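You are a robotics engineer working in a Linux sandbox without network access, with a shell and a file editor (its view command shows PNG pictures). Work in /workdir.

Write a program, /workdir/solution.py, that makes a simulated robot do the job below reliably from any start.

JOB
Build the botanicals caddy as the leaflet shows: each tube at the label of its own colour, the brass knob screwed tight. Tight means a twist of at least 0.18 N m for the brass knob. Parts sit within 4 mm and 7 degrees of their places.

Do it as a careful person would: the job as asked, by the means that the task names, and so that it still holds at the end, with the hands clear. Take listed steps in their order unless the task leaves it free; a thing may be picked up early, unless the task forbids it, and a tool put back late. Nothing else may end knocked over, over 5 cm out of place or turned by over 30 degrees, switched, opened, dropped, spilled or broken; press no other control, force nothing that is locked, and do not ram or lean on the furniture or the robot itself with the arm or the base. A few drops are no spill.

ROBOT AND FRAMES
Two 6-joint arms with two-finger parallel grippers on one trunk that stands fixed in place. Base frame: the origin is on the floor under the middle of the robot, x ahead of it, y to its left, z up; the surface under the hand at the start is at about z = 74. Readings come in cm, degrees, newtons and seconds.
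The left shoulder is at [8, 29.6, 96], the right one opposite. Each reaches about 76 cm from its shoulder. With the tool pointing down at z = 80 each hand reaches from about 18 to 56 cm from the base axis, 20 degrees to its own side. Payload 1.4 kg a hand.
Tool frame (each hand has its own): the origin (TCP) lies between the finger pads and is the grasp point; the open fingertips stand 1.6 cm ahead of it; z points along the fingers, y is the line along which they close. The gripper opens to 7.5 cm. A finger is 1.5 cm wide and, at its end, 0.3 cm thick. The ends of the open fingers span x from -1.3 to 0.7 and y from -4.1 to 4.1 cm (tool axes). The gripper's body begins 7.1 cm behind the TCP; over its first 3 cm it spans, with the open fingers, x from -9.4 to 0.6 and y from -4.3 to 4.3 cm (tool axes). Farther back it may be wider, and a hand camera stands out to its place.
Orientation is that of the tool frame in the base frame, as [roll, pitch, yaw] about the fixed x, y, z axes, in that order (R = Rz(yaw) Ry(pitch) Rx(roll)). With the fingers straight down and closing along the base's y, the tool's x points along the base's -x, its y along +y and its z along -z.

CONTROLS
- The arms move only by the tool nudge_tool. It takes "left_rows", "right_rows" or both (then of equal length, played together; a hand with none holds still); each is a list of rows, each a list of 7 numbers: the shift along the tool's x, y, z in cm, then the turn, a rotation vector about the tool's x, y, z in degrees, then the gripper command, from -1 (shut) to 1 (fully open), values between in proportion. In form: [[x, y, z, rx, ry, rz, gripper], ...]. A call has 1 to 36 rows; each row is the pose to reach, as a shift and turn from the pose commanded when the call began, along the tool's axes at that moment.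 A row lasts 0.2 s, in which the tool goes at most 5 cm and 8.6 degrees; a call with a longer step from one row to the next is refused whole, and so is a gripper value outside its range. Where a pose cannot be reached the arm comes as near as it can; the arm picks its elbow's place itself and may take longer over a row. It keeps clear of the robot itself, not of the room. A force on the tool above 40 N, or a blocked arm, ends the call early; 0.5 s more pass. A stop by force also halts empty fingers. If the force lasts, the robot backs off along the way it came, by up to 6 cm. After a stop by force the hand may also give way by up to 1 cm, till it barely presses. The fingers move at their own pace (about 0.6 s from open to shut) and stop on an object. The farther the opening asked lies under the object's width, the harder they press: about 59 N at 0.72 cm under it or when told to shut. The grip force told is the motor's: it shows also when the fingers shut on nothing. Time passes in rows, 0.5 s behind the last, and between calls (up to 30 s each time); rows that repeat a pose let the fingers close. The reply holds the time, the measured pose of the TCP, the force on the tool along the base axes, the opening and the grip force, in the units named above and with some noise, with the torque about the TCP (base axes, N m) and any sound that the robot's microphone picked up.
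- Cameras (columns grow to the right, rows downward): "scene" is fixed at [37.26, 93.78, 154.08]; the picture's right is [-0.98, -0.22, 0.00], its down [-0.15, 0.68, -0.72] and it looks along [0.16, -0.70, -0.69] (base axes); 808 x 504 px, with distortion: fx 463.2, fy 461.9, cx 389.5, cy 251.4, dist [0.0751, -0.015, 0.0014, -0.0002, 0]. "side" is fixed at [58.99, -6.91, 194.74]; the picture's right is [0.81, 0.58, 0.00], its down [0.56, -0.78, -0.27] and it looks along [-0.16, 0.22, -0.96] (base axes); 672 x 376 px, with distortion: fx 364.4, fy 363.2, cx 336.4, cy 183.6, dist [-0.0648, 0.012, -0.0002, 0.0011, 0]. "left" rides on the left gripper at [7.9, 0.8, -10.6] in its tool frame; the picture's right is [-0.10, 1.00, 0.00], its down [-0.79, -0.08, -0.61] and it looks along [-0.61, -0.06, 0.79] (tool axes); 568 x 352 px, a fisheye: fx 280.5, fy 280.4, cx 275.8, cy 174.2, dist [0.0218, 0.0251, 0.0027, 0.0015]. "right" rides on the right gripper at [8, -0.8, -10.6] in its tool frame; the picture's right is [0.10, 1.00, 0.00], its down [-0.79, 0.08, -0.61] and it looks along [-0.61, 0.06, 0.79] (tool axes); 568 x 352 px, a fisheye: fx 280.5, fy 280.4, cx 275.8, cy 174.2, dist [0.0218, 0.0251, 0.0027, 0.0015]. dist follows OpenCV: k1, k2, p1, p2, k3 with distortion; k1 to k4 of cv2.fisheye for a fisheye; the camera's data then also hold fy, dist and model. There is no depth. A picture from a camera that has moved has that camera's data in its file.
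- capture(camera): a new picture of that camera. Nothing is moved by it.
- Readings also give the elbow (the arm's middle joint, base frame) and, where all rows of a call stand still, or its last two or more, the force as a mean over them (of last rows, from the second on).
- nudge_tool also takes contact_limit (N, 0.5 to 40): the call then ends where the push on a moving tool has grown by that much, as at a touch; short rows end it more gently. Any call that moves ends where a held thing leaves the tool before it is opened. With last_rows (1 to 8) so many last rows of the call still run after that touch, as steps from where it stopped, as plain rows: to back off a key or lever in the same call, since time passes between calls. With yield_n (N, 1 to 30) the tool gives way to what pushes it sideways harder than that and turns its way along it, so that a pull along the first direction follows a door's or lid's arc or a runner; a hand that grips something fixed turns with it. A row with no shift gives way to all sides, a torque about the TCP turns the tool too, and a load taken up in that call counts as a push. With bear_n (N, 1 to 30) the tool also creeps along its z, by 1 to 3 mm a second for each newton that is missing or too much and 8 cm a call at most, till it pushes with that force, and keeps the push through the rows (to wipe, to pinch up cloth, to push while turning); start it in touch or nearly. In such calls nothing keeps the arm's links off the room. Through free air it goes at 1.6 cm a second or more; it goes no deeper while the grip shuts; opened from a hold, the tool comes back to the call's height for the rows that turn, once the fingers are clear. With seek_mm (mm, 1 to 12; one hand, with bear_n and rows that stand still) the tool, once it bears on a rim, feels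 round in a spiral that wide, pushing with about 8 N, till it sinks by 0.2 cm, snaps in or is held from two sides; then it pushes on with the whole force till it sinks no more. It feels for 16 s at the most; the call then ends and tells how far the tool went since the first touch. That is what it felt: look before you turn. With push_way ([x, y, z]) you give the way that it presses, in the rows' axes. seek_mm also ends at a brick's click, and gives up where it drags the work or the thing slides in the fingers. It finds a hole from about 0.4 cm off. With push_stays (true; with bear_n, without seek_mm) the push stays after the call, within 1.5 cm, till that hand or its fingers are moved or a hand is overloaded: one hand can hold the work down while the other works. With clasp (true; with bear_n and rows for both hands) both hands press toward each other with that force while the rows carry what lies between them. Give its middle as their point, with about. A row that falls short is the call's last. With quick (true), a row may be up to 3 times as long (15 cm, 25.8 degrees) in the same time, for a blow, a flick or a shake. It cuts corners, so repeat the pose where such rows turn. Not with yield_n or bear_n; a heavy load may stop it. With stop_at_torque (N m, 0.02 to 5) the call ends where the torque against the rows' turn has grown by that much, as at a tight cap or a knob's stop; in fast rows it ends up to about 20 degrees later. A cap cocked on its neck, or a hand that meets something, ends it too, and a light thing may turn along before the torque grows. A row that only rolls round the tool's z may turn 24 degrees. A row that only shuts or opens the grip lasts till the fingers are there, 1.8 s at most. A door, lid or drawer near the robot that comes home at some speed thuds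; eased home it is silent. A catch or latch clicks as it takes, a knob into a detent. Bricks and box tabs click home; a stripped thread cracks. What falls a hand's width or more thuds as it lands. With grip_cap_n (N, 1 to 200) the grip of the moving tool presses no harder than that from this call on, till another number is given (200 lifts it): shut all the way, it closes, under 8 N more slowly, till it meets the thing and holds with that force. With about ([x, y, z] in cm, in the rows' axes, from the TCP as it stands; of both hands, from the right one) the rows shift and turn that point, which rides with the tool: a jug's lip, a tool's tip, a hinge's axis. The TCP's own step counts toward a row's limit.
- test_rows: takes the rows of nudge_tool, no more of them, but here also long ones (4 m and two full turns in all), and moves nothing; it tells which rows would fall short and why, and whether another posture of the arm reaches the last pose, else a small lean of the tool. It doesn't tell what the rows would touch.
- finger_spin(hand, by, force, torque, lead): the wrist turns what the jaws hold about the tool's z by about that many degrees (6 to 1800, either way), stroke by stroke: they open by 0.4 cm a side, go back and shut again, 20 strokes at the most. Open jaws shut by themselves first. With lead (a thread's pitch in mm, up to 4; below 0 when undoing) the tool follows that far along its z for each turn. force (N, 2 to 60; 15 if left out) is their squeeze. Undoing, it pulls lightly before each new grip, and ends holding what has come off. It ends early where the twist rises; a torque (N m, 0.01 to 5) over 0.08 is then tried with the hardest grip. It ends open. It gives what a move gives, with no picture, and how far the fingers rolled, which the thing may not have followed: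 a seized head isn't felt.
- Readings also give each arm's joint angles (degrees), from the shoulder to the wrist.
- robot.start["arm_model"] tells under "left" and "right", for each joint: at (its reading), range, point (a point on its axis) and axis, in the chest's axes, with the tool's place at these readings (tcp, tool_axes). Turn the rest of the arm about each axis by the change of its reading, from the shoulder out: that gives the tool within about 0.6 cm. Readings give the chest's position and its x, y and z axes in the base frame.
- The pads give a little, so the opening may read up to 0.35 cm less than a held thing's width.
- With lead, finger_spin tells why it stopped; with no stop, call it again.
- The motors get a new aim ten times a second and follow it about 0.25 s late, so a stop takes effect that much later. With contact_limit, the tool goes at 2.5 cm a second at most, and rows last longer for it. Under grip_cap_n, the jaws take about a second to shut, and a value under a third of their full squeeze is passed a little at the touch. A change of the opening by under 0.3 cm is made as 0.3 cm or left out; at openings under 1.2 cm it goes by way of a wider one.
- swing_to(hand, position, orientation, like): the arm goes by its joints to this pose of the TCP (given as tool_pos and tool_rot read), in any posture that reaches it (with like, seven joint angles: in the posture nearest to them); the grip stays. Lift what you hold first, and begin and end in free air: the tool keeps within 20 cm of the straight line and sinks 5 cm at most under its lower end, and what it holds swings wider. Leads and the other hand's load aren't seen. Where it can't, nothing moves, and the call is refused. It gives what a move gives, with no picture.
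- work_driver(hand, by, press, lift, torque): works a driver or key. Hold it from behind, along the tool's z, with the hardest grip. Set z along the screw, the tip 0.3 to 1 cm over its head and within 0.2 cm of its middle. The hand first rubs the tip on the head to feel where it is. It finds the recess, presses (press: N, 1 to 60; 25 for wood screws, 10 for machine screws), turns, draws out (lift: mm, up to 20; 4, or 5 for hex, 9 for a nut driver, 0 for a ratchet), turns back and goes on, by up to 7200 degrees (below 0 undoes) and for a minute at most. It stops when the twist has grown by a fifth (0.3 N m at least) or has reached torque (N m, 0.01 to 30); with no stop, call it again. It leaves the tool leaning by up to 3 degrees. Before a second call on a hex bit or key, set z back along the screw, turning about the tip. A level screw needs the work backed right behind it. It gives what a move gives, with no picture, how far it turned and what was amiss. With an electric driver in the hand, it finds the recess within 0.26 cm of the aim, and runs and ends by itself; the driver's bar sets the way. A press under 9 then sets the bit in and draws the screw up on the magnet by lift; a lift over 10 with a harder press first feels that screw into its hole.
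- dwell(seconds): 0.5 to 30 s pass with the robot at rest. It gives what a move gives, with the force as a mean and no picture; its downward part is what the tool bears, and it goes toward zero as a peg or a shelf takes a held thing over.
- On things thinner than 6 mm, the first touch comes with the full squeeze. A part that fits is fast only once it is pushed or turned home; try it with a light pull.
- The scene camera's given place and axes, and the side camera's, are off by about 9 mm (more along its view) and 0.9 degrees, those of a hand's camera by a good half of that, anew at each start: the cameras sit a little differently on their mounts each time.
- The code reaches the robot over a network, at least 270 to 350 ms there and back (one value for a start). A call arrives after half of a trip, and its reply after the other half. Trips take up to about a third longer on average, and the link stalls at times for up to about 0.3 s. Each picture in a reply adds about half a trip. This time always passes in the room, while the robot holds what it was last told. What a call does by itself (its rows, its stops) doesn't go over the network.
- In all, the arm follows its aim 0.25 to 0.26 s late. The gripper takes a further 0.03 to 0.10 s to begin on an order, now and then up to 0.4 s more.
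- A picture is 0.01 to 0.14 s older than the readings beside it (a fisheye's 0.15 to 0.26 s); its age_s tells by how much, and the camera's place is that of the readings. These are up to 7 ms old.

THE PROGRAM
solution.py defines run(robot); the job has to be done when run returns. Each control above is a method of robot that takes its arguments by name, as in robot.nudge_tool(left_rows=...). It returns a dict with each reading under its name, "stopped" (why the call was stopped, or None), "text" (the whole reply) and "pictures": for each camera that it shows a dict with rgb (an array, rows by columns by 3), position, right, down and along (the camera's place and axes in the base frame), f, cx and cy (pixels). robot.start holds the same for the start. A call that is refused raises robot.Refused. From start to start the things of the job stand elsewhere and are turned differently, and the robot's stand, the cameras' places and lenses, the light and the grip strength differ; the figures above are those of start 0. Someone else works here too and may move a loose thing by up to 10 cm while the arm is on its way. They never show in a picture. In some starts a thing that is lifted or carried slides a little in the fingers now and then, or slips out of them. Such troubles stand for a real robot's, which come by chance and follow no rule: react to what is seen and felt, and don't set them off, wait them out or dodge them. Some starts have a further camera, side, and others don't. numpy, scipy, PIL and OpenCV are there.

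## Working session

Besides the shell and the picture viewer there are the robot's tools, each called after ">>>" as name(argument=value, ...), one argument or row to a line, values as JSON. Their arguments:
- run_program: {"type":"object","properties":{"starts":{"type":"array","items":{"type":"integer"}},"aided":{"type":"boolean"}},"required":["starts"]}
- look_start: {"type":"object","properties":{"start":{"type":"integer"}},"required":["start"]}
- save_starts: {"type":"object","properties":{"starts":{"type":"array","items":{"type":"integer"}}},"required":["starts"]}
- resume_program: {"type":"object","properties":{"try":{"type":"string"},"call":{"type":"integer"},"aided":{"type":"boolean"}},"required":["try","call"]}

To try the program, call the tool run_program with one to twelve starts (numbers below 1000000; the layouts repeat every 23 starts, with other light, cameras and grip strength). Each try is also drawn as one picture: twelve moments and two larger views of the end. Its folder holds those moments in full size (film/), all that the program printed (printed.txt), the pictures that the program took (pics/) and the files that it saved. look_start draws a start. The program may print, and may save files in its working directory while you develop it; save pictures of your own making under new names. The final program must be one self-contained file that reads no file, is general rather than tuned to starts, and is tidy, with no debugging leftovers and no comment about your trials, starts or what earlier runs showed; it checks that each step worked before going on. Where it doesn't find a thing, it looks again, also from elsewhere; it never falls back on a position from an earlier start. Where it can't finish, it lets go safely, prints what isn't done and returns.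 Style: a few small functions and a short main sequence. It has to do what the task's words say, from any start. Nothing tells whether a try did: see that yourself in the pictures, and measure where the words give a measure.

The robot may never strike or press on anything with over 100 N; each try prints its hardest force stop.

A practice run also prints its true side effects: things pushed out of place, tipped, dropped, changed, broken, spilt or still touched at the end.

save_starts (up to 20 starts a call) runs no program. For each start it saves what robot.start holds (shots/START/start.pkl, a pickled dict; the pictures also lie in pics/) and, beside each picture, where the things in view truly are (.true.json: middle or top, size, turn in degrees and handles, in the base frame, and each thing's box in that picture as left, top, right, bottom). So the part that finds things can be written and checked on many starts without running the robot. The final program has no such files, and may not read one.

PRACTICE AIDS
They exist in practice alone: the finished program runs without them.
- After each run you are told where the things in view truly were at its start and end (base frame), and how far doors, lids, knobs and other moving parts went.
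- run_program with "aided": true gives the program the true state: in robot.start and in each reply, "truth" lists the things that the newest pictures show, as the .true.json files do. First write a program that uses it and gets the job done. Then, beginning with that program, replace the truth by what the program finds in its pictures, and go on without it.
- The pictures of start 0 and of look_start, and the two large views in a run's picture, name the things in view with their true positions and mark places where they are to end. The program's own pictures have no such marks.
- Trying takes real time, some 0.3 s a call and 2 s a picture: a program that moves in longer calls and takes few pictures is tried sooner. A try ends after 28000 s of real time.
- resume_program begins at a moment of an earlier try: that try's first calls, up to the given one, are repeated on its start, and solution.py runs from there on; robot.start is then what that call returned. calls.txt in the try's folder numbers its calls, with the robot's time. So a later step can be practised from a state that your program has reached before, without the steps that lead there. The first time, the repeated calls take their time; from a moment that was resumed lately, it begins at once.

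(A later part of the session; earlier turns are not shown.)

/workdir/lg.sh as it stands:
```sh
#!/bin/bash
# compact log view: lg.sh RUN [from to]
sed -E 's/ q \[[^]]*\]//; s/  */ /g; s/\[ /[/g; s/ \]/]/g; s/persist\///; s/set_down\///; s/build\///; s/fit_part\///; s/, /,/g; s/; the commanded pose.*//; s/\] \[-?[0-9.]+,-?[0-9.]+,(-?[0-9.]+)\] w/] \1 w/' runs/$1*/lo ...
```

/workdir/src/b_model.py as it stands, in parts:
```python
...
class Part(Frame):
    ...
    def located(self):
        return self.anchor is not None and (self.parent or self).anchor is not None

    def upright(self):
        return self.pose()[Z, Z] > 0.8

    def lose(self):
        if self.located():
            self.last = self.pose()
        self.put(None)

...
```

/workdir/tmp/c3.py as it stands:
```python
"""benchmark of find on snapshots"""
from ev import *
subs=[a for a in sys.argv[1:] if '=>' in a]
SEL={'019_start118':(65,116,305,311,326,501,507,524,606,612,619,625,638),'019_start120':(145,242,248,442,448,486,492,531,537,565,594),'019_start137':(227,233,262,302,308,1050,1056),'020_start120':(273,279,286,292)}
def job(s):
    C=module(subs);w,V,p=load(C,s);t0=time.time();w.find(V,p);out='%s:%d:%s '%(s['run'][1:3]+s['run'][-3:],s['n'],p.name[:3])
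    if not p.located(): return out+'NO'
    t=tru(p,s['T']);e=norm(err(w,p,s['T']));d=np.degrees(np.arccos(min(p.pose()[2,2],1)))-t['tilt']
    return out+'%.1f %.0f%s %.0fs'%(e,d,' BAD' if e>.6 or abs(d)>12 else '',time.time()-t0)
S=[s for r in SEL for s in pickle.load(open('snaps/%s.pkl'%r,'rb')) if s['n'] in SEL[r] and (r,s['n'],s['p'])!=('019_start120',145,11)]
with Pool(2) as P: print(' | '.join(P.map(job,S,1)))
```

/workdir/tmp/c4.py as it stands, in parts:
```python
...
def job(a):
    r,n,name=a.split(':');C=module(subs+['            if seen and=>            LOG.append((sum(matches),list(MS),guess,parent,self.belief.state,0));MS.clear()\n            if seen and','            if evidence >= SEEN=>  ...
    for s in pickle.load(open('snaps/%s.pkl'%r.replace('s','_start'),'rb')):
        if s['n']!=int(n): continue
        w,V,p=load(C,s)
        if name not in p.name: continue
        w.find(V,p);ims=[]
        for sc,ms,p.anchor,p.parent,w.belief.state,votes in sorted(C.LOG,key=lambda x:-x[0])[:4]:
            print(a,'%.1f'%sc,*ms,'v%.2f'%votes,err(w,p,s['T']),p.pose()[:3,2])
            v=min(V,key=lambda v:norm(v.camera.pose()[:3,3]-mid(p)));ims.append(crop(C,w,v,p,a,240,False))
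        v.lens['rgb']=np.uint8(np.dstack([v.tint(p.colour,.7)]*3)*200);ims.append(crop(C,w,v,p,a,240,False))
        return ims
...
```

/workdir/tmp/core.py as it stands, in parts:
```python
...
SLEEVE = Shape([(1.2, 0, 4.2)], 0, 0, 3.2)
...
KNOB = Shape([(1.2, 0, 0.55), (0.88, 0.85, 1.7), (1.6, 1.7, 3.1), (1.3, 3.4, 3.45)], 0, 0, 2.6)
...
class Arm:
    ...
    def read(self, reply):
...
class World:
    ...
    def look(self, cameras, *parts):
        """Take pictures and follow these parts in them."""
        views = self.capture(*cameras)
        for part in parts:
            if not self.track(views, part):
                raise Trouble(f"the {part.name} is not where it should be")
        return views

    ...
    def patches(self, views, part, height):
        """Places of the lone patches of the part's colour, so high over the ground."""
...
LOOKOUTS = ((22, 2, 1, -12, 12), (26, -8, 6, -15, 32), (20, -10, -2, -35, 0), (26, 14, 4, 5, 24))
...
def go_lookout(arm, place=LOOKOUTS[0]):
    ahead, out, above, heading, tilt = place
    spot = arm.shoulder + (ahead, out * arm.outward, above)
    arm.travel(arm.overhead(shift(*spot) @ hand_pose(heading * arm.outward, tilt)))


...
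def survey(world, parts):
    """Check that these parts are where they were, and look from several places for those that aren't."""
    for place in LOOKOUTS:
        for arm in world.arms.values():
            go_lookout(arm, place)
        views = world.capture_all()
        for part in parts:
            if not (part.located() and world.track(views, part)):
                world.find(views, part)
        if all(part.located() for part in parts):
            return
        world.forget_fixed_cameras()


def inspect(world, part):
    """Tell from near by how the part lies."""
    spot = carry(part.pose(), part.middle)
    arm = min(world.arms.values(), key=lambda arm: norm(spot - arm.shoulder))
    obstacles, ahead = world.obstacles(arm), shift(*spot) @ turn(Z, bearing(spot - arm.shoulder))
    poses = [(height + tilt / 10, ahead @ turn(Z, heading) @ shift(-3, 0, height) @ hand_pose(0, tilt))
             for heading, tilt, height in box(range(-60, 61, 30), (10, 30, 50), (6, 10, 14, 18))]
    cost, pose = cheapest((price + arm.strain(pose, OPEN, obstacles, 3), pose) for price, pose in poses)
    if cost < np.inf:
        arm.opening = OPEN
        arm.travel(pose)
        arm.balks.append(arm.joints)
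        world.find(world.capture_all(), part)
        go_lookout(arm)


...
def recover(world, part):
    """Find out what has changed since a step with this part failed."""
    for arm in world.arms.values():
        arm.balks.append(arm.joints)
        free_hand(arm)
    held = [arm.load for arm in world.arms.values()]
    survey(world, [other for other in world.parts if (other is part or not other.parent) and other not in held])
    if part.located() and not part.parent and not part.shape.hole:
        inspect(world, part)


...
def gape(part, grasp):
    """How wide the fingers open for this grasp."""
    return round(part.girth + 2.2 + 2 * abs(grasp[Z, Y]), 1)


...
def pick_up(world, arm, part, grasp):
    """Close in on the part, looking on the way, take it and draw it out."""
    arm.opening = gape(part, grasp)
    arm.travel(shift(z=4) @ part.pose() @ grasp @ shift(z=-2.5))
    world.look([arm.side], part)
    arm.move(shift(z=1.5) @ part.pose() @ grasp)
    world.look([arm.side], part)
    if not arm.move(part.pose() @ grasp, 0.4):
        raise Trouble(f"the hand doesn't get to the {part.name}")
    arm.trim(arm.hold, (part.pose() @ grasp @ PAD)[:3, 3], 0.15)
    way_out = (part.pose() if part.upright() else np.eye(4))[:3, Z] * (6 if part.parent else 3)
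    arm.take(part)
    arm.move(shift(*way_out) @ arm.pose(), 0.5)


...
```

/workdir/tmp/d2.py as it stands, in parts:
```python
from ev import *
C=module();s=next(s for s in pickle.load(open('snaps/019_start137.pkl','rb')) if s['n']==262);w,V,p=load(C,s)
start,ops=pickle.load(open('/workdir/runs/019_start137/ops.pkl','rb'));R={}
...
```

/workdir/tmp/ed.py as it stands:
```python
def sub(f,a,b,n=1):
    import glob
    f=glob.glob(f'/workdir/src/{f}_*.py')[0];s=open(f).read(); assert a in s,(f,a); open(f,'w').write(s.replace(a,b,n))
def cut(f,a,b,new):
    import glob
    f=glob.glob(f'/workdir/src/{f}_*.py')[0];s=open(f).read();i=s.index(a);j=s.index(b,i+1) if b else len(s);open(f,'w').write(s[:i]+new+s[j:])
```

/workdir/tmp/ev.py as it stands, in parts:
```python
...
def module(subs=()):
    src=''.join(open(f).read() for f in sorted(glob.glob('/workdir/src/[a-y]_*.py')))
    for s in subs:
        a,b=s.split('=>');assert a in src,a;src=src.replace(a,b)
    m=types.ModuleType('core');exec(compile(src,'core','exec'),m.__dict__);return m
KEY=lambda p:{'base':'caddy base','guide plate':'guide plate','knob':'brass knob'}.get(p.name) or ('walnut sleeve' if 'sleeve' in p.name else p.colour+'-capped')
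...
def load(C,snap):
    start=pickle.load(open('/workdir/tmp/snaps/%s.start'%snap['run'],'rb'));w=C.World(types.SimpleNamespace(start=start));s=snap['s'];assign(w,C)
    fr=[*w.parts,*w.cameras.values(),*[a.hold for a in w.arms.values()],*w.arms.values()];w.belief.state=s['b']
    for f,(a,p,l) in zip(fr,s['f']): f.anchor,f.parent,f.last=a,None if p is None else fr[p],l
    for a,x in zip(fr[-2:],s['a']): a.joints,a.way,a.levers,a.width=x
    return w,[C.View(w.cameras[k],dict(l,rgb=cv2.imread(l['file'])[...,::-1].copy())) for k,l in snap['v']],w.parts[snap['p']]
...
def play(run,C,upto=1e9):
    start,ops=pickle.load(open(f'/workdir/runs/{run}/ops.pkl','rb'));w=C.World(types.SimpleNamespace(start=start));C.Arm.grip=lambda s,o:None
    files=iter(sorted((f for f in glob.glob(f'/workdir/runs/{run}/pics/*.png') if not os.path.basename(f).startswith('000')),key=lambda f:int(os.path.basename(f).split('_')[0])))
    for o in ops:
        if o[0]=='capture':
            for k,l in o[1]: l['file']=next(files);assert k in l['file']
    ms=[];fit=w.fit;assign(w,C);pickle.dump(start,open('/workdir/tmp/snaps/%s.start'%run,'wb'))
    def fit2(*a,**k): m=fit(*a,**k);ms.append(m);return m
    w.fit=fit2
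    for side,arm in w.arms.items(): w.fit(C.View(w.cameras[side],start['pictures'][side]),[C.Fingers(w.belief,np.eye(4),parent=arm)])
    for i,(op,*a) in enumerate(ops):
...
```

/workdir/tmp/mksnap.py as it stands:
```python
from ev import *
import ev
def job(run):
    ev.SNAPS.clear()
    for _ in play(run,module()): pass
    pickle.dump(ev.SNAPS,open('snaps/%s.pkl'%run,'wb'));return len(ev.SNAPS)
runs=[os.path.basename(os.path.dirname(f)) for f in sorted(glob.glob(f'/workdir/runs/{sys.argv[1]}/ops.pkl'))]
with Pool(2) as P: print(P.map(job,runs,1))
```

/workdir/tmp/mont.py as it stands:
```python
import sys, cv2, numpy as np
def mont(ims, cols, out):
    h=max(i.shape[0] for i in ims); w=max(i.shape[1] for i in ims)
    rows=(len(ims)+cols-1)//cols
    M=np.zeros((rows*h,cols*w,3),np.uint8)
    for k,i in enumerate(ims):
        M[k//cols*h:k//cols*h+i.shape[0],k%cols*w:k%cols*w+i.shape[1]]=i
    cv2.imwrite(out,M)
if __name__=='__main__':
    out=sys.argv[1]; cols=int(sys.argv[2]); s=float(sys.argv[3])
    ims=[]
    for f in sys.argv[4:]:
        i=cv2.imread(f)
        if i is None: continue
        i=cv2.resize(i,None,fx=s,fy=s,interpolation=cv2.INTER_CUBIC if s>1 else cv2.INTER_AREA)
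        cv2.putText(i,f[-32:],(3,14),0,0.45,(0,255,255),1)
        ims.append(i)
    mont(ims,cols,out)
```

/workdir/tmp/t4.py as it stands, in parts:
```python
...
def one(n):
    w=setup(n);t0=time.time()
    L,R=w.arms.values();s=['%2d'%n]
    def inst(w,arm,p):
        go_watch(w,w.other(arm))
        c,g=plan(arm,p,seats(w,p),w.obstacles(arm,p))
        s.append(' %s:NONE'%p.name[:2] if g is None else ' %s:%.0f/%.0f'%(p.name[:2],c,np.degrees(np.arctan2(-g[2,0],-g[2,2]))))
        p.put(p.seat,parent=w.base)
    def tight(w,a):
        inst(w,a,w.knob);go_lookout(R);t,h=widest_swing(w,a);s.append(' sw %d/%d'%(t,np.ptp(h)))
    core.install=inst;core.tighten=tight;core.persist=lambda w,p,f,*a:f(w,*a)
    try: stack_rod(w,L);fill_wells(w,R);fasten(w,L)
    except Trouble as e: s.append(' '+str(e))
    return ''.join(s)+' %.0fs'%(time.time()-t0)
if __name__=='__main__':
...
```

>>> run_program(
  starts=[126,118,137],
  aided=true,
)

```text
start 126: the program ran to its end; ended at 389 s after 118 calls; force stops 0; side effects: none; picture: runs/023_start126/film.png
truly, at the start (base frame, cm): marble caddy base middle [45.3, 5.0, 81.1], turned -163.0 degrees; walnut sleeve middle [77.9, 30.5, 76.1], turned 54.0 degrees; walnut sleeve middle [60.9, 15.9, 76.1], turned -116.0 degrees; bamboo guide plate middle [56.4, 27.8, 75.2], turned 84.0 degrees; blue-capped pea flower tube middle [51.3, -23.4, 79.8], turned -85.0 degrees; red-capped hibiscus tube middle [71.3, -9.0, 79.8], turned -124.0 degrees; yellow-capped chamomile tube middle [48.5, -18.5, 79.8], turned -67.0 degrees; purple-capped lavender tube middle [73.1, -3.7, 79.8], turned -106.0 degrees; green-capped mint tube middle [45.7, -13.7, 79.8], turned -49.0 degrees; pink-capped rose tube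 middle [54.1, -28.2, 79.8], turned -40.0 degrees; orange-capped calendula tube middle [69.6, -14.3, 79.8], turned -79.0 degrees; brass knob middle [59.7, 41.9, 75.8], turned 36.0 degrees; bamboo valve holder middle [-7.0, -53.7, 75.1], turned 180.0 degrees; bamboo tube holder middle [49.9, -21.0, 75.3], turned -60.0 degrees; bamboo lid middle [-6.0, -65.7, 74.9], turned -180.0 degrees
truly, at the end (base frame, cm): marble caddy base middle [45.3, 5.0, 81.1], turned -163.0 degrees; walnut sleeve middle [80.8, 31.5, 75.1], turned -103.0 degrees; walnut sleeve middle [60.9, 15.9, 76.1], turned -116.0 degrees; bamboo guide plate middle [56.4, 27.8, 75.2], turned 84.0 degrees; blue-capped pea flower tube middle [51.3, -23.4, 79.8], turned -85.0 degrees; red-capped hibiscus tube middle [71.3, -9.0, 79.8], turned -124.0 degrees; yellow-capped chamomile tube middle [48.5, -18.5, 79.8], turned -67.0 degrees; purple-capped lavender tube middle [73.1, -3.7, 79.8], turned -106.0 degrees; green-capped mint tube middle [45.7, -13.7, 79.8], turned -49.0 degrees; pink-capped rose tube middle [54.1, -28.2, 79.8], turned -40.0 degrees; orange-capped calendula tube middle [69.6, -14.3, 79.8], turned -79.0 degrees; brass knob middle [59.7, 41.9, 75.8], turned 36.0 degrees; bamboo tube holder middle [49.9, -21.0, 75.3], turned -60.0 degrees
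Looking again: the sleeve is not in the fingers.
Looking again: the sleeve is out of reach.
Looking again: the sleeve is out of reach.
Looking again: the sleeve is out of reach.
Looking again: the sleeve is out of reach.
Looking again: the sleeve is out of reach.
Looking again: the sleeve is out of reach.
Looking again: the sleeve is out of reach.
Looking again: the sleeve is out of reach.
Looking again: the sleeve is out of reach.
Stopping: there is no getting on with the sleeve.
Not done: guide plate, blue tube, red tube, yellow tube, purple tube, green tube, pink tube, orange tube, sleeve, sleeve, knob, tightening.

start 118: the program ran to its end; ended at 1370 s after 508 calls; force stops 0; side effects: none; picture: runs/023_start118/film.png
truly, at the start (base frame, cm): marble caddy base middle [57.7, 0.4, 81.1], turned 87.0 degrees; walnut sleeve middle [42.4, 48.2, 76.1], turned 169.0 degrees; walnut sleeve middle [63.2, 36.9, 76.1], turned 17.0 degrees; bamboo guide plate middle [43.6, 26.0, 75.2], turned 7.0 degrees; blue-capped pea flower tube middle [40.1, -21.8, 79.8], turned -96.0 degrees; red-capped hibiscus tube middle [55.1, -22.8, 79.8], turned -120.0 degrees; yellow-capped chamomile tube middle [38.3, -16.5, 79.8], turned -78.0 degrees; purple-capped lavender tube middle [56.5, -17.4, 79.8], turned -102.0 degrees; green-capped mint tube middle [36.5, -11.2, 79.8], turned -60.0 degrees; pink-capped rose tube middle [41.9, -27.1, 79.8], turned -51.0 degrees; orange-capped calendula tube middle [53.8, -28.3, 79.8], turned -75.0 degrees; brass knob middle [61.7, 19.7, 75.8], turned -46.0 degrees; bamboo tube holder middle [39.2, -19.2, 75.3], turned -71.0 degrees
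truly, at the end (base frame, cm): marble caddy base middle [57.7, 0.4, 81.1], turned 87.0 degrees; walnut sleeve middle [57.6, 0.3, 84.7], turned 115.0 degrees; bamboo guide plate middle [57.6, 0.3, 81.4], turned -15.0 degrees; blue-capped pea flower tube middle [63.5, 0.0, 80.1], turned -49.0 degrees; red-capped hibiscus tube middle [61.5, 4.8, 80.1], turned -132.0 degrees; yellow-capped chamomile tube middle [56.7, 6.1, 80.2], turned -99.0 degrees; purple-capped lavender tube middle [62.5, -13.3, 75.3], turned 94.0 degrees; green-capped mint tube middle [36.4, -11.2, 79.8], turned -60.0 degrees; pink-capped rose tube middle [41.9, -27.1, 79.8], turned -51.0 degrees; orange-capped calendula tube middle [61.0, -4.3, 80.1], turned -70.0 degrees; brass knob middle [61.7, 19.7, 75.8], turned -46.0 degrees; bamboo tube holder middle [39.1, -19.2, 75.3], turned -71.0 degrees; bamboo tube holder middle [55.0, -22.9, 75.3], turned -105.0 degrees
Looking again: the blue tube is not in the fingers.
Looking again: the yellow tube is not in the fingers.
Looking again: the purple tube is not in the fingers.
Looking again: the purple tube is nowhere to be seen.
Looking again: the purple tube is not where it should be.
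Looking again: the purple tube is nowhere to be seen.
Looking again: the purple tube is nowhere to be seen.
Looking again: the purple tube is nowhere to be seen.
Looking again: the purple tube is nowhere to be seen.
Looking again: the purple tube is not where it should be.
Looking again: the purple tube is nowhere to be seen.
Looking again: the purple tube is not where it should be.
Stopping: there is no getting on with the purple tube.
Not done: purple tube, green tube, pink tube, knob, tightening.

start 137: the program ran to its end; ended at 1651 s after 722 calls; force stops 0; side effects: none; picture: runs/023_start137/film.png
truly, at the start (base frame, cm): marble caddy base middle [53.7, -5.3, 81.1], turned -87.0 degrees; walnut sleeve middle [27.2, 24.4, 76.1], turned -1.0 degrees; walnut sleeve middle [50.2, 32.4, 76.1], turned -131.0 degrees; bamboo guide plate middle [52.0, 17.2, 75.2], turned -103.0 degrees; blue-capped pea flower tube middle [35.1, -24.3, 79.8], turned -102.0 degrees; red-capped hibiscus tube middle [47.1, -33.4, 79.8], turned -94.0 degrees; yellow-capped chamomile tube middle [33.8, -18.9, 79.8], turned -84.0 degrees; purple-capped lavender tube middle [45.9, -27.9, 79.8], turned -76.0 degrees; green-capped mint tube middle [32.5, -13.4, 79.8], turned -66.0 degrees; pink-capped rose tube middle [36.4, -29.8, 79.8], turned -57.0 degrees; orange-capped calendula tube middle [48.3, -38.9, 79.8], turned -49.0 degrees; brass knob middle [37.3, 28.1, 75.8], turned 58.0 degrees; bamboo tube holder middle [34.5, -21.6, 75.3], turned -77.0 degrees; bamboo tube holder middle [47.1, -33.4, 75.3], turned -78.0 degrees
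truly, at the end (base frame, cm): marble caddy base middle [53.7, -5.3, 81.1], turned -87.0 degrees; walnut sleeve middle [53.8, -5.2, 84.7], turned 49.0 degrees; bamboo guide plate middle [53.7, -5.2, 81.4], turned -138.0 degrees; blue-capped pea flower tube middle [47.9, -5.6, 80.1], turned -80.0 degrees; red-capped hibiscus tube middle [50.5, -10.0, 80.1], turned -73.0 degrees; yellow-capped chamomile tube middle [55.3, -10.8, 80.1], turned -81.0 degrees; purple-capped lavender tube middle [59.2, -7.5, 80.1], turned -37.0 degrees; green-capped mint tube middle [58.9, -2.4, 80.1], turned -62.0 degrees; pink-capped rose tube middle [54.8, 0.5, 80.1], turned -52.0 degrees; orange-capped calendula tube middle [49.9, -1.1, 80.1], turned -117.0 degrees; brass knob middle [53.7, -5.3, 88.6], turned -5.0 degrees; bamboo tube holder middle [34.4, -21.6, 75.3], turned -77.0 degrees; bamboo tube holder middle [47.0, -33.4, 75.3], turned -78.0 degrees
Looking again: the pink tube is not in the fingers.
Looking again: the orange tube is not in the fingers.
Looking again: the orange tube is nowhere to be seen.
Looking again: the right arm was stopped on its way.
Looking again: the orange tube needs another grasp.
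The caddy is built and its knob is tight.
```

```bash
cd /workdir; ./lg.sh 023_start126 40 60 | grep -v tube | cut -c1-150 | head -24; echo; grep -E 'TROUBLE|INJECT|find|PLAN.*(blue|yellow|purple)|track purple' runs/023_start118/log.txt | awk '$1>150' | sed -E 's/  */ /g' | cut -c1-120 | head -70
```

```text
 40 89.3 track base ok 27 19 24 22 27 19 24 22 22 24 19 27 at [44.87 4.77 81.1] tilt 0.0 | err [-0.43 -0.23 0.] tt 0 yawerr 0.4
 40 89.3 find guide plate at [55.95 27.65 75.2] tilt 0.0 | err [-0.02 0.13 -0.01] tt 0 yawerr -0.0
 40 89.3 find sleeve at [60.35 15.61 76.09] tilt 0.0 | err [0.04 0.09 -0.05] tt 0
 40 89.3 find sleeve at [77.39 30.21 76.08] tilt 0.1 | err [0.05 0.07 -0.05] tt 0
 40 89.3 find knob at [59.2 41.74 75.79] tilt 0.0 | err [0.05 0.18 -0.05] tt 0
 40 89.3 PLAN left sleeve cost 24.0 tilt 60
 41 117.5 l stack_rod/fetch/pick_up/travel 32 [75. 31.1 83.] miss [0.29 -0.15 0.96] F [5.9,0.4,0.3] -0.02 w 4.6
 43 118.9 track sleeve ok 26 27 at [77.43 30.27 76.07] tilt 0.1 | err [0.1 0.11 -0.08] tt 0
 44 121.9 l stack_rod/fetch/pick_up/move 7 [76.8 30.6 78.4] miss [-0.12 0.1 -0.37] F [-13.1,-0.5,2.3] -0.02 w 4.6
 46 123.4 track sleeve ok 27 28 at [77.47 30.3 76.06] tilt 0.1 | err [0.14 0.14 -0.09] tt 0
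 47 126.3 l stack_rod/fetch/pick_up/move 6 [77.1 30.4 77.6] miss [0.12 -0.02 0.34] F [-7.1,0.8,2.0] -0.06 w 4.6
 48 127.6 l stack_rod/fetch/pick_up/take/grip 1 [77.2 30.4 77.6] F [-3.4,0.4,1.0] -0.05 w 2.15
 49 130.1 l stack_rod/fetch/pick_up/move 8 [76.8 30.4 79.2] miss [-0.44 -0.02 -1.42] F [2.9,0.3,-2.9] 0.01 w 2.15
 50 135.5 r stack_rod/go_watch/travel 22 [37.9 -12.7 92.9] miss [0.06 -0.12 0.12] F [-3.4,-0.5,-0.4] -0.06 w 7.5
 50 135.5 INJECTED DROP sleeve 5 31
 51 139.1 TROUBLE the sleeve is not in the fingers
 51 139.1 l stack_rod/travel 31 [76.9 30.4 95.6] miss [32.56 25.8 1.54] F [3.7,0.2,1.1] 0.0 w 0.0
 51 139.1 !! injected ['heard: thud']
 52 140.6 l stack_rod/recover/free_hand/grip 1 [76.9 30.4 95.6] F [-2.4,-0.2,-1.6] 0.02 w 5.03
 53 147.1 l stack_rod/recover/survey/go_lookout/travel 28 [27.7 32.2 98.6] miss [-0.06 0.17 1.01] F [1.9,-0.7,1.3] 0.01 w 5.03
 55 153.6 r stack_rod/recover/survey/go_lookout/travel 22 [27.6 -31.9 97.5] miss [-0.09 0.1 -0.03] F [0.4,0.6,-1.6] 0.05 w 7.5
 60 154.9 track base ok 27 19 24 26 27 19 24 26 26 24 19 27 at [44.73 4.65 81.15] tilt 0.0 | err [-0.57 -0.35 0.05] tt 0 yawerr 0.3
 60 154.9 track guide plate ok 50 41 31 45 50 41 31 45 45 31 41 50 at [55.87 27.58 75.22] tilt 0.0 | err [0.04 0.12 -0.03] tt 0 yawerr -0.0
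 60 154.9 track sleeve ok 13 5 5 12 13 5 5 12 12 5 5 13 at [60.39 15.64 76.09] tilt 0.1 | err [0.07 0.1 -0.06] tt 0

 174 352.5 PLAN right blue tube cost 10.6 tilt 60
 183 375.4 INJECTED DROP blue tube 6 26
 184 379.1 TROUBLE the blue tube is not in the fingers
 193 392.8 find blue tube at [ 41.69 -21.42 79.89] tilt 8.3 | err [ 0.27 0.29 -0.01] tt 14
 193 392.8 track purple tube ok 13 9 17 0 13 10 17 0 0 17 9 13 at [ 56.66 -17.67 79.83] tilt 0.1 | err [-0.15 -0.06 0.03
 199 427.2 find blue tube at [ 41.55 -21.79 79.91] tilt 11.0 | err [ 0.14 -0.06 0.01] tt 14
 200 457.9 PLAN right blue tube cost 9.4 tilt 65
 239 525.7 PLAN right yellow tube cost 1.7 tilt 50
 248 547.9 INJECTED DROP yellow tube 4 25
 249 550.9 TROUBLE the yellow tube is not in the fingers
 258 564.2 find yellow tube at [ 38.81 -16.68 79.86] tilt 2.6 | err [0.2 0.11 0.07] tt 0
 258 564.2 track purple tube ok 13 9 16 0 13 10 16 0 2 16 10 13 at [ 56.67 -17.66 79.83] tilt 0.1 | err [-0.14 -0.07 0.0
 264 594.8 find yellow tube at [ 38.43 -16.85 79.97] tilt 2.9 | err [-0.2 -0.05 0.17] tt 0
 265 622.4 PLAN right yellow tube cost 2.4 tilt 50
 359 781.9 PLAN right purple tube cost 0.1 tilt 40
 362 790.0 track purple tube ok 28 28 at [ 56.68 -17.66 79.83] tilt 0.1 | err [-0.13 -0.11 0.03] tt 0
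 365 794.3 track purple tube ok 29 29 at [ 56.67 -17.66 79.84] tilt 0.1 | err [-0.14 -0.11 0.05] tt 0
 368 801.1 INJECTED DROP purple tube 11 22
 369 805.2 TROUBLE the purple tube is not in the fingers
 378 819.7 find purple tube at [ 62.84 -13.28 75.19] tilt 91.4 | err [-0.01 0.19 -0.1 ] tt 90
 384 848.8 find purple tube unknown
 385 869.5 TROUBLE the purple tube is nowhere to be seen
 392 876.1 find purple tube at [ 62.82 -13.36 75.24] tilt 91.7 | err [-0.01 0.13 -0.06] tt 90
 398 904.8 find purple tube at [ 63.06 -13.09 74.98] tilt 88.3 | err [ 0.22 0.41 -0.32] tt 90
 399 925.6 PLAN right purple tube cost inf 
 399 925.6 PLAN left purple tube cost inf 
 399 925.6 PLAN right purple tube cost 87.8 tilt 135
 399 925.6 PLAN left purple tube cost 85.4 
 402 948.0 track purple tube LOST 0 0 at [ 63.06 -13.09 74.98] tilt 88.3 | err [ 0.22 0.41 -0.32] tt 90
 402 948.0 TROUBLE the purple tube is not where it should be
 409 959.3 track purple tube ok 14 12 10 0 14 12 11 0 0 11 12 14 at [ 62.96 -13.24 75. ] tilt 89.0 | err [ 0.13 0.26 -0.
 415 971.6 find purple tube unknown
 416 997.8 TROUBLE the purple tube is nowhere to be seen
 423 1004.5 find purple tube at [ 62.86 -13.55 75.12] tilt 89.3 | err [ 0.04 -0.05 -0.18] tt 90
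 429 1033.3 find purple tube unknown
 430 1048.1 TROUBLE the purple tube is nowhere to be seen
 437 1054.7 find purple tube at [ 62.84 -13.56 75.14] tilt 89.7 | err [ 0.03 -0.06 -0.16] tt 90
 443 1083.7 find purple tube unknown
 444 1098.4 TROUBLE the purple tube is nowhere to be seen
 451 1105.0 find purple tube at [ 62.85 -13.53 75.11] tilt 89.3 | err [ 0.05 -0.01 -0.19] tt 90
 457 1133.5 find purple tube unknown
 458 1151.3 TROUBLE the purple tube is nowhere to be seen
 465 1157.9 find purple tube at [ 62.85 -13.48 75.09] tilt 89.4 | err [ 0.06 0.03 -0.21] tt 90
 471 1185.7 find purple tube at [ 62.98 -13.3 75.09] tilt 89.3 | err [ 0.18 0.22 -0.21] tt 90
 472 1206.1 PLAN right purple tube cost inf 
 472 1206.1 PLAN left purple tube cost inf 
 472 1206.1 PLAN right purple tube cost 84.1 tilt 135
 472 1206.1 PLAN left purple tube cost 78.4 
 475 1228.3 track purple tube LOST 0 0 at [ 62.98 -13.3 75.09] tilt 89.3 | err [ 0.18 0.22 -0.21] tt 90
 475 1228.3 TROUBLE the purple tube is not where it should be
 482 1239.6 track purple tube ok 14 12 10 0 14 12 10 0 0 10 12 14 at [ 62.88 -13.4 75.11] tilt 89.8 | err [ 0.08 0.11 -0
 488 1252.1 find purple tube unknown
 489 1274.5 TROUBLE the purple tube is nowhere to be seen
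 496 1281.0 find purple tube at [ 62.86 -13.51 75.1 ] tilt 89.2 | err [ 0.06 -0. -0.2 ] tt 90
 502 1310.1 find purple tube at [ 62.55 -14.08 75.31] tilt 87.1 | err [-0.24 -0.59 0.02] tt 90
 503 1337.0 PLAN right purple tube cost inf 
 503 1337.0 PLAN left purple tube cost inf 
 503 1337.0 PLAN right purple tube cost 87.7 tilt 135
 503 1337.0 PLAN left purple tube cost 80.7 
 506 1359.8 track purple tube LOST 0 0 at [ 62.55 -14.08 75.31] tilt 87.1 | err [-0.24 -0.59 0.02] tt 90
 506 1359.8 TROUBLE the purple tube is not where it should be
 506 1359.8 TROUBLE there is no getting on with the purple tube
```

```bash
cd /workdir/tmp; cat > pv.py <<'E'
"""pv.py run call:cam ..."""
import pickle,glob,os,cv2,sys
from mont import mont
run=sys.argv[1].replace('s','_start');start,ops=pickle.load(open(f'/workdir/runs/{run}/ops.pkl','rb'));ims=[]
files=iter(sorted((f for f in glob.glob(f'/workdir/runs/{run}/pics/*.png') if not os.path.basename(f).startswith('000')),key=lambda f:int(os.path.basename(f).split('_')[0])))
for o in ops:
    if o[0]=='capture':
        for k,l in o[1]:
            f=next(files)
            if any(a.split(':')[0]==str(o[3]) and k.startswith((a+':').split(':')[1]) for a in sys.argv[2:]):
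                i=cv2.resize(cv2.imread(f),(568,352));i=i[::-1,::-1].copy() if k in('left','right') else i;cv2.putText(i,'%d %s'%(o[3],k),(3,16),0,.5,(0,0,255),2);ims.append(i)
mont(ims,2,'a.png')
E
python3 pv.py 023s118 384:r 402:l 415:r 443:r; ../lg.sh 2>/dev/null; cd ..; ./lg.sh 023_start118 378 402 | grep -v track | cut -c1-140; cd tmp; (OMP_NUM_THREADS=1 python3 mksnap.py '023_start1[13]*' > mk.log 2>&1 &)
```

```text
 378 819.7 find purple tube at [62.84 -13.28 75.19] tilt 91.4 | err [-0.01 0.19 -0.1] tt 90
 379 847.5 r fill_wells/recover/inspect/travel 27 [59.3 -14.6 81.2] miss [-0.15 -0.03 0.09] F [0.1,0.1,1.0] 0.0 w 7.46
 384 848.8 find purple tube unknown
 385 869.5 r fill_wells/recover/inspect/go_lookout/travel 27 [27.9 -31.9 97.8] miss [0.06 0. 0.21] F [1.9,0.5,1.6] -0.04 w 7.46
 385 869.5 TROUBLE the purple tube is nowhere to be seen
 386 872.2 l fill_wells/recover/survey/go_lookout/travel 9 [27.6 32.2 97.3] miss [-0.09 -0.01 -0.11] F [-1.4,0.9,-0.8] -0.03 w 7.5
 387 874.8 r fill_wells/recover/survey/go_lookout/travel 9 [27.7 -32.1 97.3] miss [0.02 -0.01 -0.16] F [0.0,0.6,1.5] -0.02 w 7.46
 392 876.1 find purple tube at [62.82 -13.36 75.24] tilt 91.7 | err [-0.01 0.13 -0.06] tt 90
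 393 903.5 r fill_wells/recover/inspect/travel 27 [60.6 -16.2 81.7] miss [0.16 -0.06 0.36] F [-0.5,-0.6,0.6] -0.02 w 7.46
 398 904.8 find purple tube at [63.06 -13.09 74.98] tilt 88.3 | err [0.22 0.41 -0.32] tt 90
 399 925.6 r fill_wells/recover/inspect/go_lookout/travel 27 [27.9 -31.9 97.6] miss [0.1 0.04 0.08] F [1.6,0.4,0.6] -0.02 w 7.46
 399 925.6 PLAN right purple tube cost inf 
 399 925.6 PLAN left purple tube cost inf 
 399 925.6 PLAN right purple tube cost 87.8 tilt 135
 399 925.6 PLAN left purple tube cost 85.4 
 400 946.7 r fill_wells/fetch/pick_up/travel 29 [64.6 -13.6 81.2] miss [-0.03 -0.18 -0.12] F [3.6,0.6,1.0] 0.06 w 4.76
 402 948.0 TROUBLE the purple tube is not where it should be
```

View /workdir/tmp/a.png

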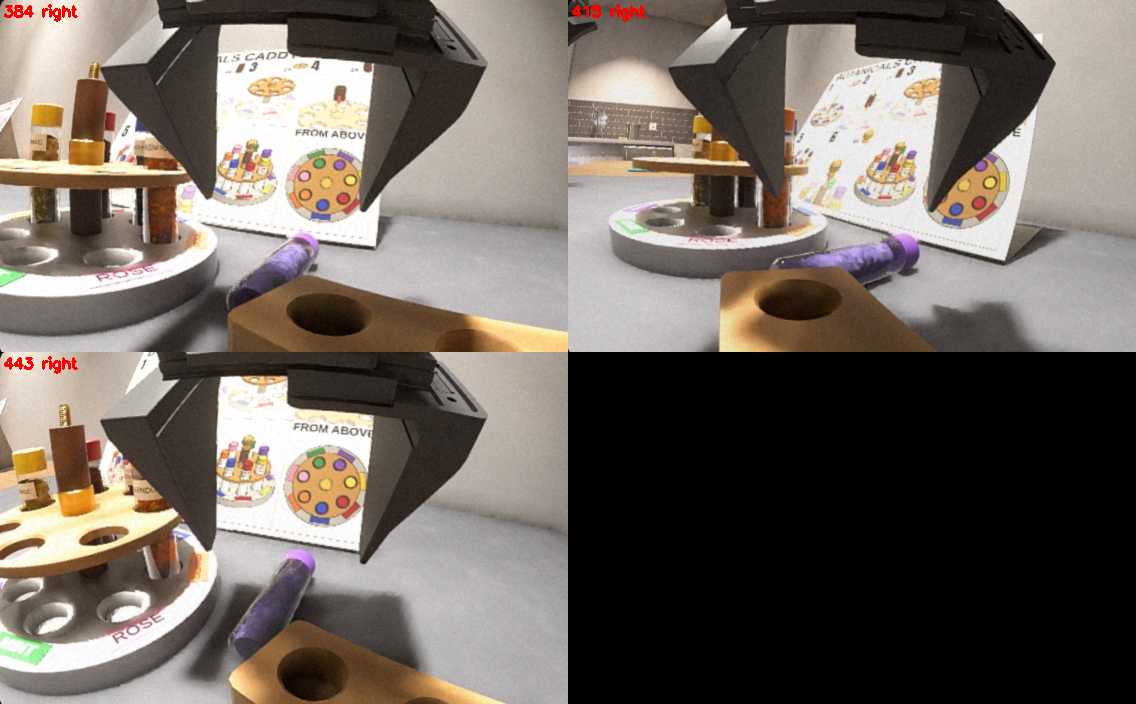

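```bash
cd /workdir; grep -E 'TROUBLE|INJECT|find|PLAN.*(pink|orange)|!!' runs/023_start137/log.txt | awk '$1>150' | sed -E 's/  */ /g' | cut -c1-190 | head -30; cd tmp; for i in $(seq 56); do [ -s mk.log ] && break; sleep 10; done; cat mk.log | tail -3
```

```text
 231 425.9 PLAN right pink tube cost 1.8 tilt 40
 240 445.7 INJECTED DROP pink tube 8 28
 241 449.8 TROUBLE the pink tube is not in the fingers
 241 449.8 !! injected ['heard: thud']
 250 462.4 find pink tube at [ 37.63 -29.5 80.22] tilt 3.3 | err [ 0.06 -0.11 0.41] tt 0
 256 493.5 find pink tube at [ 37.55 -29.72 79.87] tilt 2.9 | err [-0.02 -0.33 0.06] tt 0
 257 521.0 PLAN right pink tube cost 2.9 tilt 40
 329 643.1 PLAN right orange tube cost 0.4 tilt 35
 338 662.6 INJECTED DROP orange tube 15 29
 339 668.0 TROUBLE the orange tube is not in the fingers
 339 668.0 !! injected ['heard: thud']
 348 681.4 find orange tube at [ 56.63 -18.26 75.26] tilt 89.7 | err [ 0.17 -0.07 -0.05] tt 90
 354 714.6 find orange tube unknown
 355 742.5 TROUBLE the orange tube is nowhere to be seen
 362 749.0 find orange tube unknown
 369 783.7 find orange tube at [ 56.62 -18.26 75.24] tilt 89.4 | err [ 0.21 -0.04 -0.06] tt 90
 375 815.5 find orange tube at [ 53.77 -20.65 75.69] tilt 94.2 | err [-2.63 -2.41 0.39] tt 90
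 376 842.9 PLAN right orange tube cost inf 
 376 842.9 PLAN left orange tube cost inf 
 376 842.9 PLAN right orange tube cost 64.8 tilt 120
 376 842.9 PLAN left orange tube cost 62.5 
 386 882.3 !! None ['right hand out of reach, approached as far as the arm can: row 24 (row 24: the arm would meet the other arm; short by 1.3 cm and 0.0 degrees)']
 387 883.3 TROUBLE the right arm was stopped on its way
 398 911.5 TROUBLE the orange tube needs another grasp
 405 922.4 find orange tube at [32.27 11.49 75.35] tilt 90.1 | err [-0.22 -0.19 0.05] tt 90
 411 956.7 find orange tube at [32.28 11.92 76.42] tilt 93.4 | err [-0.21 0.25 1.11] tt 90
 412 987.7 PLAN right orange tube cost 35.1 tilt 90
 412 987.7 PLAN left orange tube cost 4.4 tilt 65
 705 1618.6 !! stopped in row 13 (left hand): the torque grew by the amount asked; the commanded pose is now the measured one ['stopped in row 13 (left hand): the torque grew by the amount a
[32, 21]
```

```bash
cd /workdir/tmp; sed -i 's/)\[:4\]:/)[:2]:/; s/,\[\]),5,/,[]),6,/; s/240/220/g' c4.py; OMP_NUM_THREADS=1 python3 c4.py 023s118:384:purple 023s118:415:purple 023s118:443:purple 023s137:354:orange 023s137:362:orange 023s137:375:orange 023s137:411:orange 023s137:256:pink
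```

```text
023s118:384:purple 15.0 32/37/22/3 9/0/7/1 v0.00 [ 0.6  -4.53  0.54] [0.19 0.98 0.02]
023s118:384:purple 12.0 34/35/17/3 -0/0/7/0 -0/0/5/0 v0.00 [ 3.93  0.69 -0.45] [ 1.    0.08 -0.03]
023s118:443:purple 17.6 46/47/19/5 9/0/5/0 v0.00 [ 1.29 -0.19  0.68] [ 0.98  0.13 -0.15]
023s118:443:purple 16.3 41/45/19/14 9/0/5/0 v0.00 [ 0.99 -0.32  0.88] [ 0.98  0.13 -0.17]
023s137:362:orange 31.1 62/38/11/4 66/0/5/0 69/69/9/0 62/-9/7/0 v0.00 [ 0.17 -0.12 -0.05] [0.77 0.64 0.01]
023s137:362:orange 30.1 64/31/11/2 64/0/5/0 68/68/9/1 62/-14/7/0 v0.00 [ 0.19 -0.12 -0.05] [0.77 0.64 0.01]
023s137:411:orange 39.0 40/57/20/5 15/60/12/15 39/82/9/1 54/66/7/2 v0.00 [-0.13  0.15  1.11] [ 0.96  0.26 -0.09]
023s137:411:orange 37.2 37/54/20/7 8/58/12/19 40/84/9/1 47/66/7/1 v0.00 [-0.26  0.18  1.36] [ 0.96  0.28 -0.1 ]
023s118:415:purple 20.3 33/62/21/1 27/0/3/1 v0.00 [0.19 0.35 0.02] [ 1.    0.01 -0.01]
023s118:415:purple 1.5 23/65/18/1 43/0/4/1 -26/0/6/2 v0.00 [9.22 1.   0.15] [-0.98 -0.2  -0.01]
023s137:354:orange 21.0 41/64/20/1 -9/42/7/0 22/0/6/0 6/58/7/0 v0.00 [0.74 0.27 0.11] [-0.8  -0.6   0.04]
023s137:354:orange 16.4 35/65/16/5 18/32/8/0 15/27/9/0 v0.00 [ -6.28 -13.35   0.12] [-0.28  0.96  0.03]
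023s137:375:orange 26.3 37/61/20/1 34/38/9/0 28/26/8/0 -0/0/5/0 v0.00 [-2.69 -2.42  0.26] [ 0.76  0.65 -0.05]
023s137:375:orange 21.9 39/71/20/2 -29/49/8/6 15/50/9/2 0/0/4/0 v0.00 [ 0.86  0.46 -0.21] [-0.8  -0.6  -0.03]
023s137:256:pink 45.4 49/87/20/15 30/55/7/2 50/62/8/3 40/70/9/0 v0.00 [-0.09 -0.37  0.09] [0.04 0.06 1.  ]
023s137:256:pink 45.1 51/81/20/12 33/55/7/0 54/65/8/0 39/70/9/2 v0.00 [-0.01 -0.3   0.06] [0.05 0.03 1.  ]
```

View /workdir/tmp/a.png

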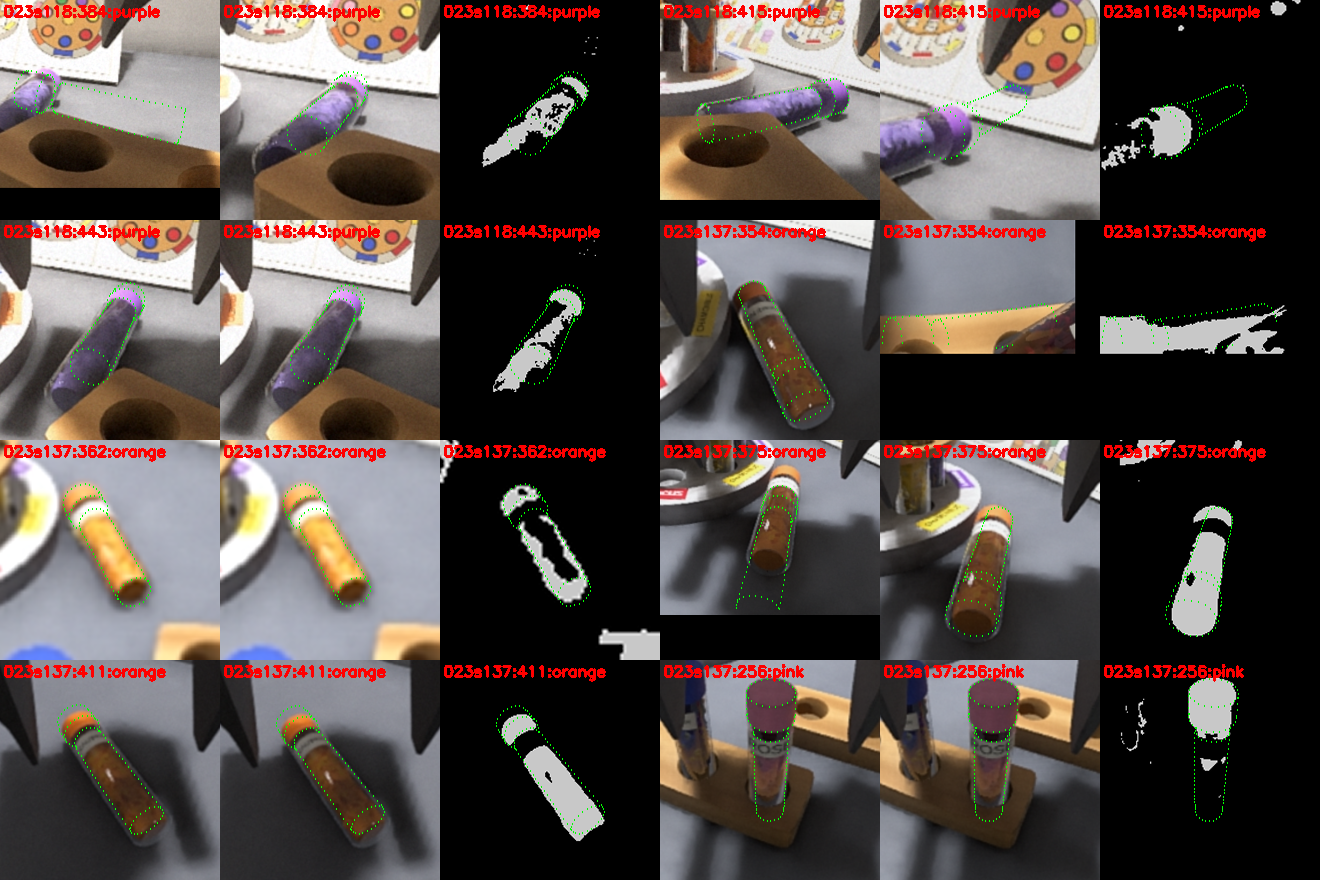

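```bash
cd /workdir/tmp; cat > e10.py <<'E'
from ed import *
sub('f','''    for place in LOOKOUTS:
        for arm in world.arms.values():
            go_lookout(arm, place)
''','''    for step in range(len(LOOKOUTS)):
        for arm in world.arms.values():
            go_lookout(arm, LOOKOUTS[(step + len(arm.balks) // 2) % len(LOOKOUTS)])
''')
sub('f','''    held = [arm.load for arm in world.arms.values()]
''','''    if part.loose() and not part.upright():
        part.lose()
    held = [arm.load for arm in world.arms.values()]
''')
sub('f','if part.located() and not part.parent and not part.shape.hole:','if part.loose() and part.shape in (SLEEVE, KNOB):')
sub('f','"""Tell from near by how the part lies."""','"""Tell from near by how a short part lies."""')
sub('b','''    def upright(self):''','''    def loose(self):
        return self.located() and not self.parent

    def upright(self):''')
sub('f','''    arm.opening = gape(part, grasp)
''','''    cameras = [arm.side] if part.upright() else sorted(world.cameras, key=lambda name: name == arm.side)
    arm.opening = gape(part, grasp)
''')
sub('f','world.look([arm.side], part)','world.look(cameras, part)',2)
E
grep -q 'def loose(' ../src/b_model.py || python3 e10.py
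cat > d3.py <<'E'
from ev import *
C=module()
for r,n in (('023_start137',348),('023_start137',362),('023_start137',369),('023_start137',405),('019_start120',442),('019_start137',1050),('019_start137',227),('023_start118',378)):
    s=next(s for s in pickle.load(open('snaps/%s.pkl'%r,'rb')) if s['n']==n);w,V,p=load(C,s);p.lose();t=next(t for t in s['T'] if KEY(p) in t['name'])
    print(n,[round(float(norm((q-t['centre'])[:2]))) for q in w.patches(V,p,1.3)])
E
OMP_NUM_THREADS=1 python3 d3.py
```

```text
348 [2, 21, 1, 14, 22, 14]
362 [2, 21, 14, 22, 1, 6]
369 [2, 14, 12, 1, 6, 21]
405 [1, 6, 1, 28, 32, 27]
442 [2, 4, 19, 6, 2, 12]
1050 [19, 6, 1, 24, 2, 44]
227 [5, 2, 4, 2, 6, 25]
378 [5, 1, 2, 2, 7, 18]
```

```bash
cd /workdir/tmp; python3 - <<'E'
s=open('c3.py').read()
if '023_start' not in s:
    i=s.index('SEL=');j=s.index('\n',i)
    s=s[:i]+"SEL={'019_start118':(305,326),'019_start120':(442,463,486,531,559,588),'019_start137':(227,302,1050),'020_start120':(273,286),'023_start118':(193,258,378,392,423),'023_start137':(250,348,362,369,405)}"+s[j:]
    s=s.replace("' %.0fs'","''").replace("'%.1f %.0f%s %.0fs'","'%.1f %.0f%s'").replace(",time.time()-t0)",")").replace("out='%s:%d:%s '%(s['run'][1:3]+s['run'][-3:],s['n'],p.name[:3])","out='%d:'%s['n']")
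    open('c3.py','w').write(s)
E
export OMP_NUM_THREADS=1; (python3 c3.py; python3 c3.py 'JOLT * (0, 0, 1, 1, 1, 0)=>JOLT * (1, 1, 1, 1, 1, 0)'; python3 c3.py 'JOLT * (0, 0, 1, 1, 1, 0)=>JOLT * (1, 1, .6, 1, 1, 0)') 2>&1 | tail
```

```text
Still running in the background as job /tmp/bash_jobs.1000/e4cb1cb5bb92 (pid 9263).
```

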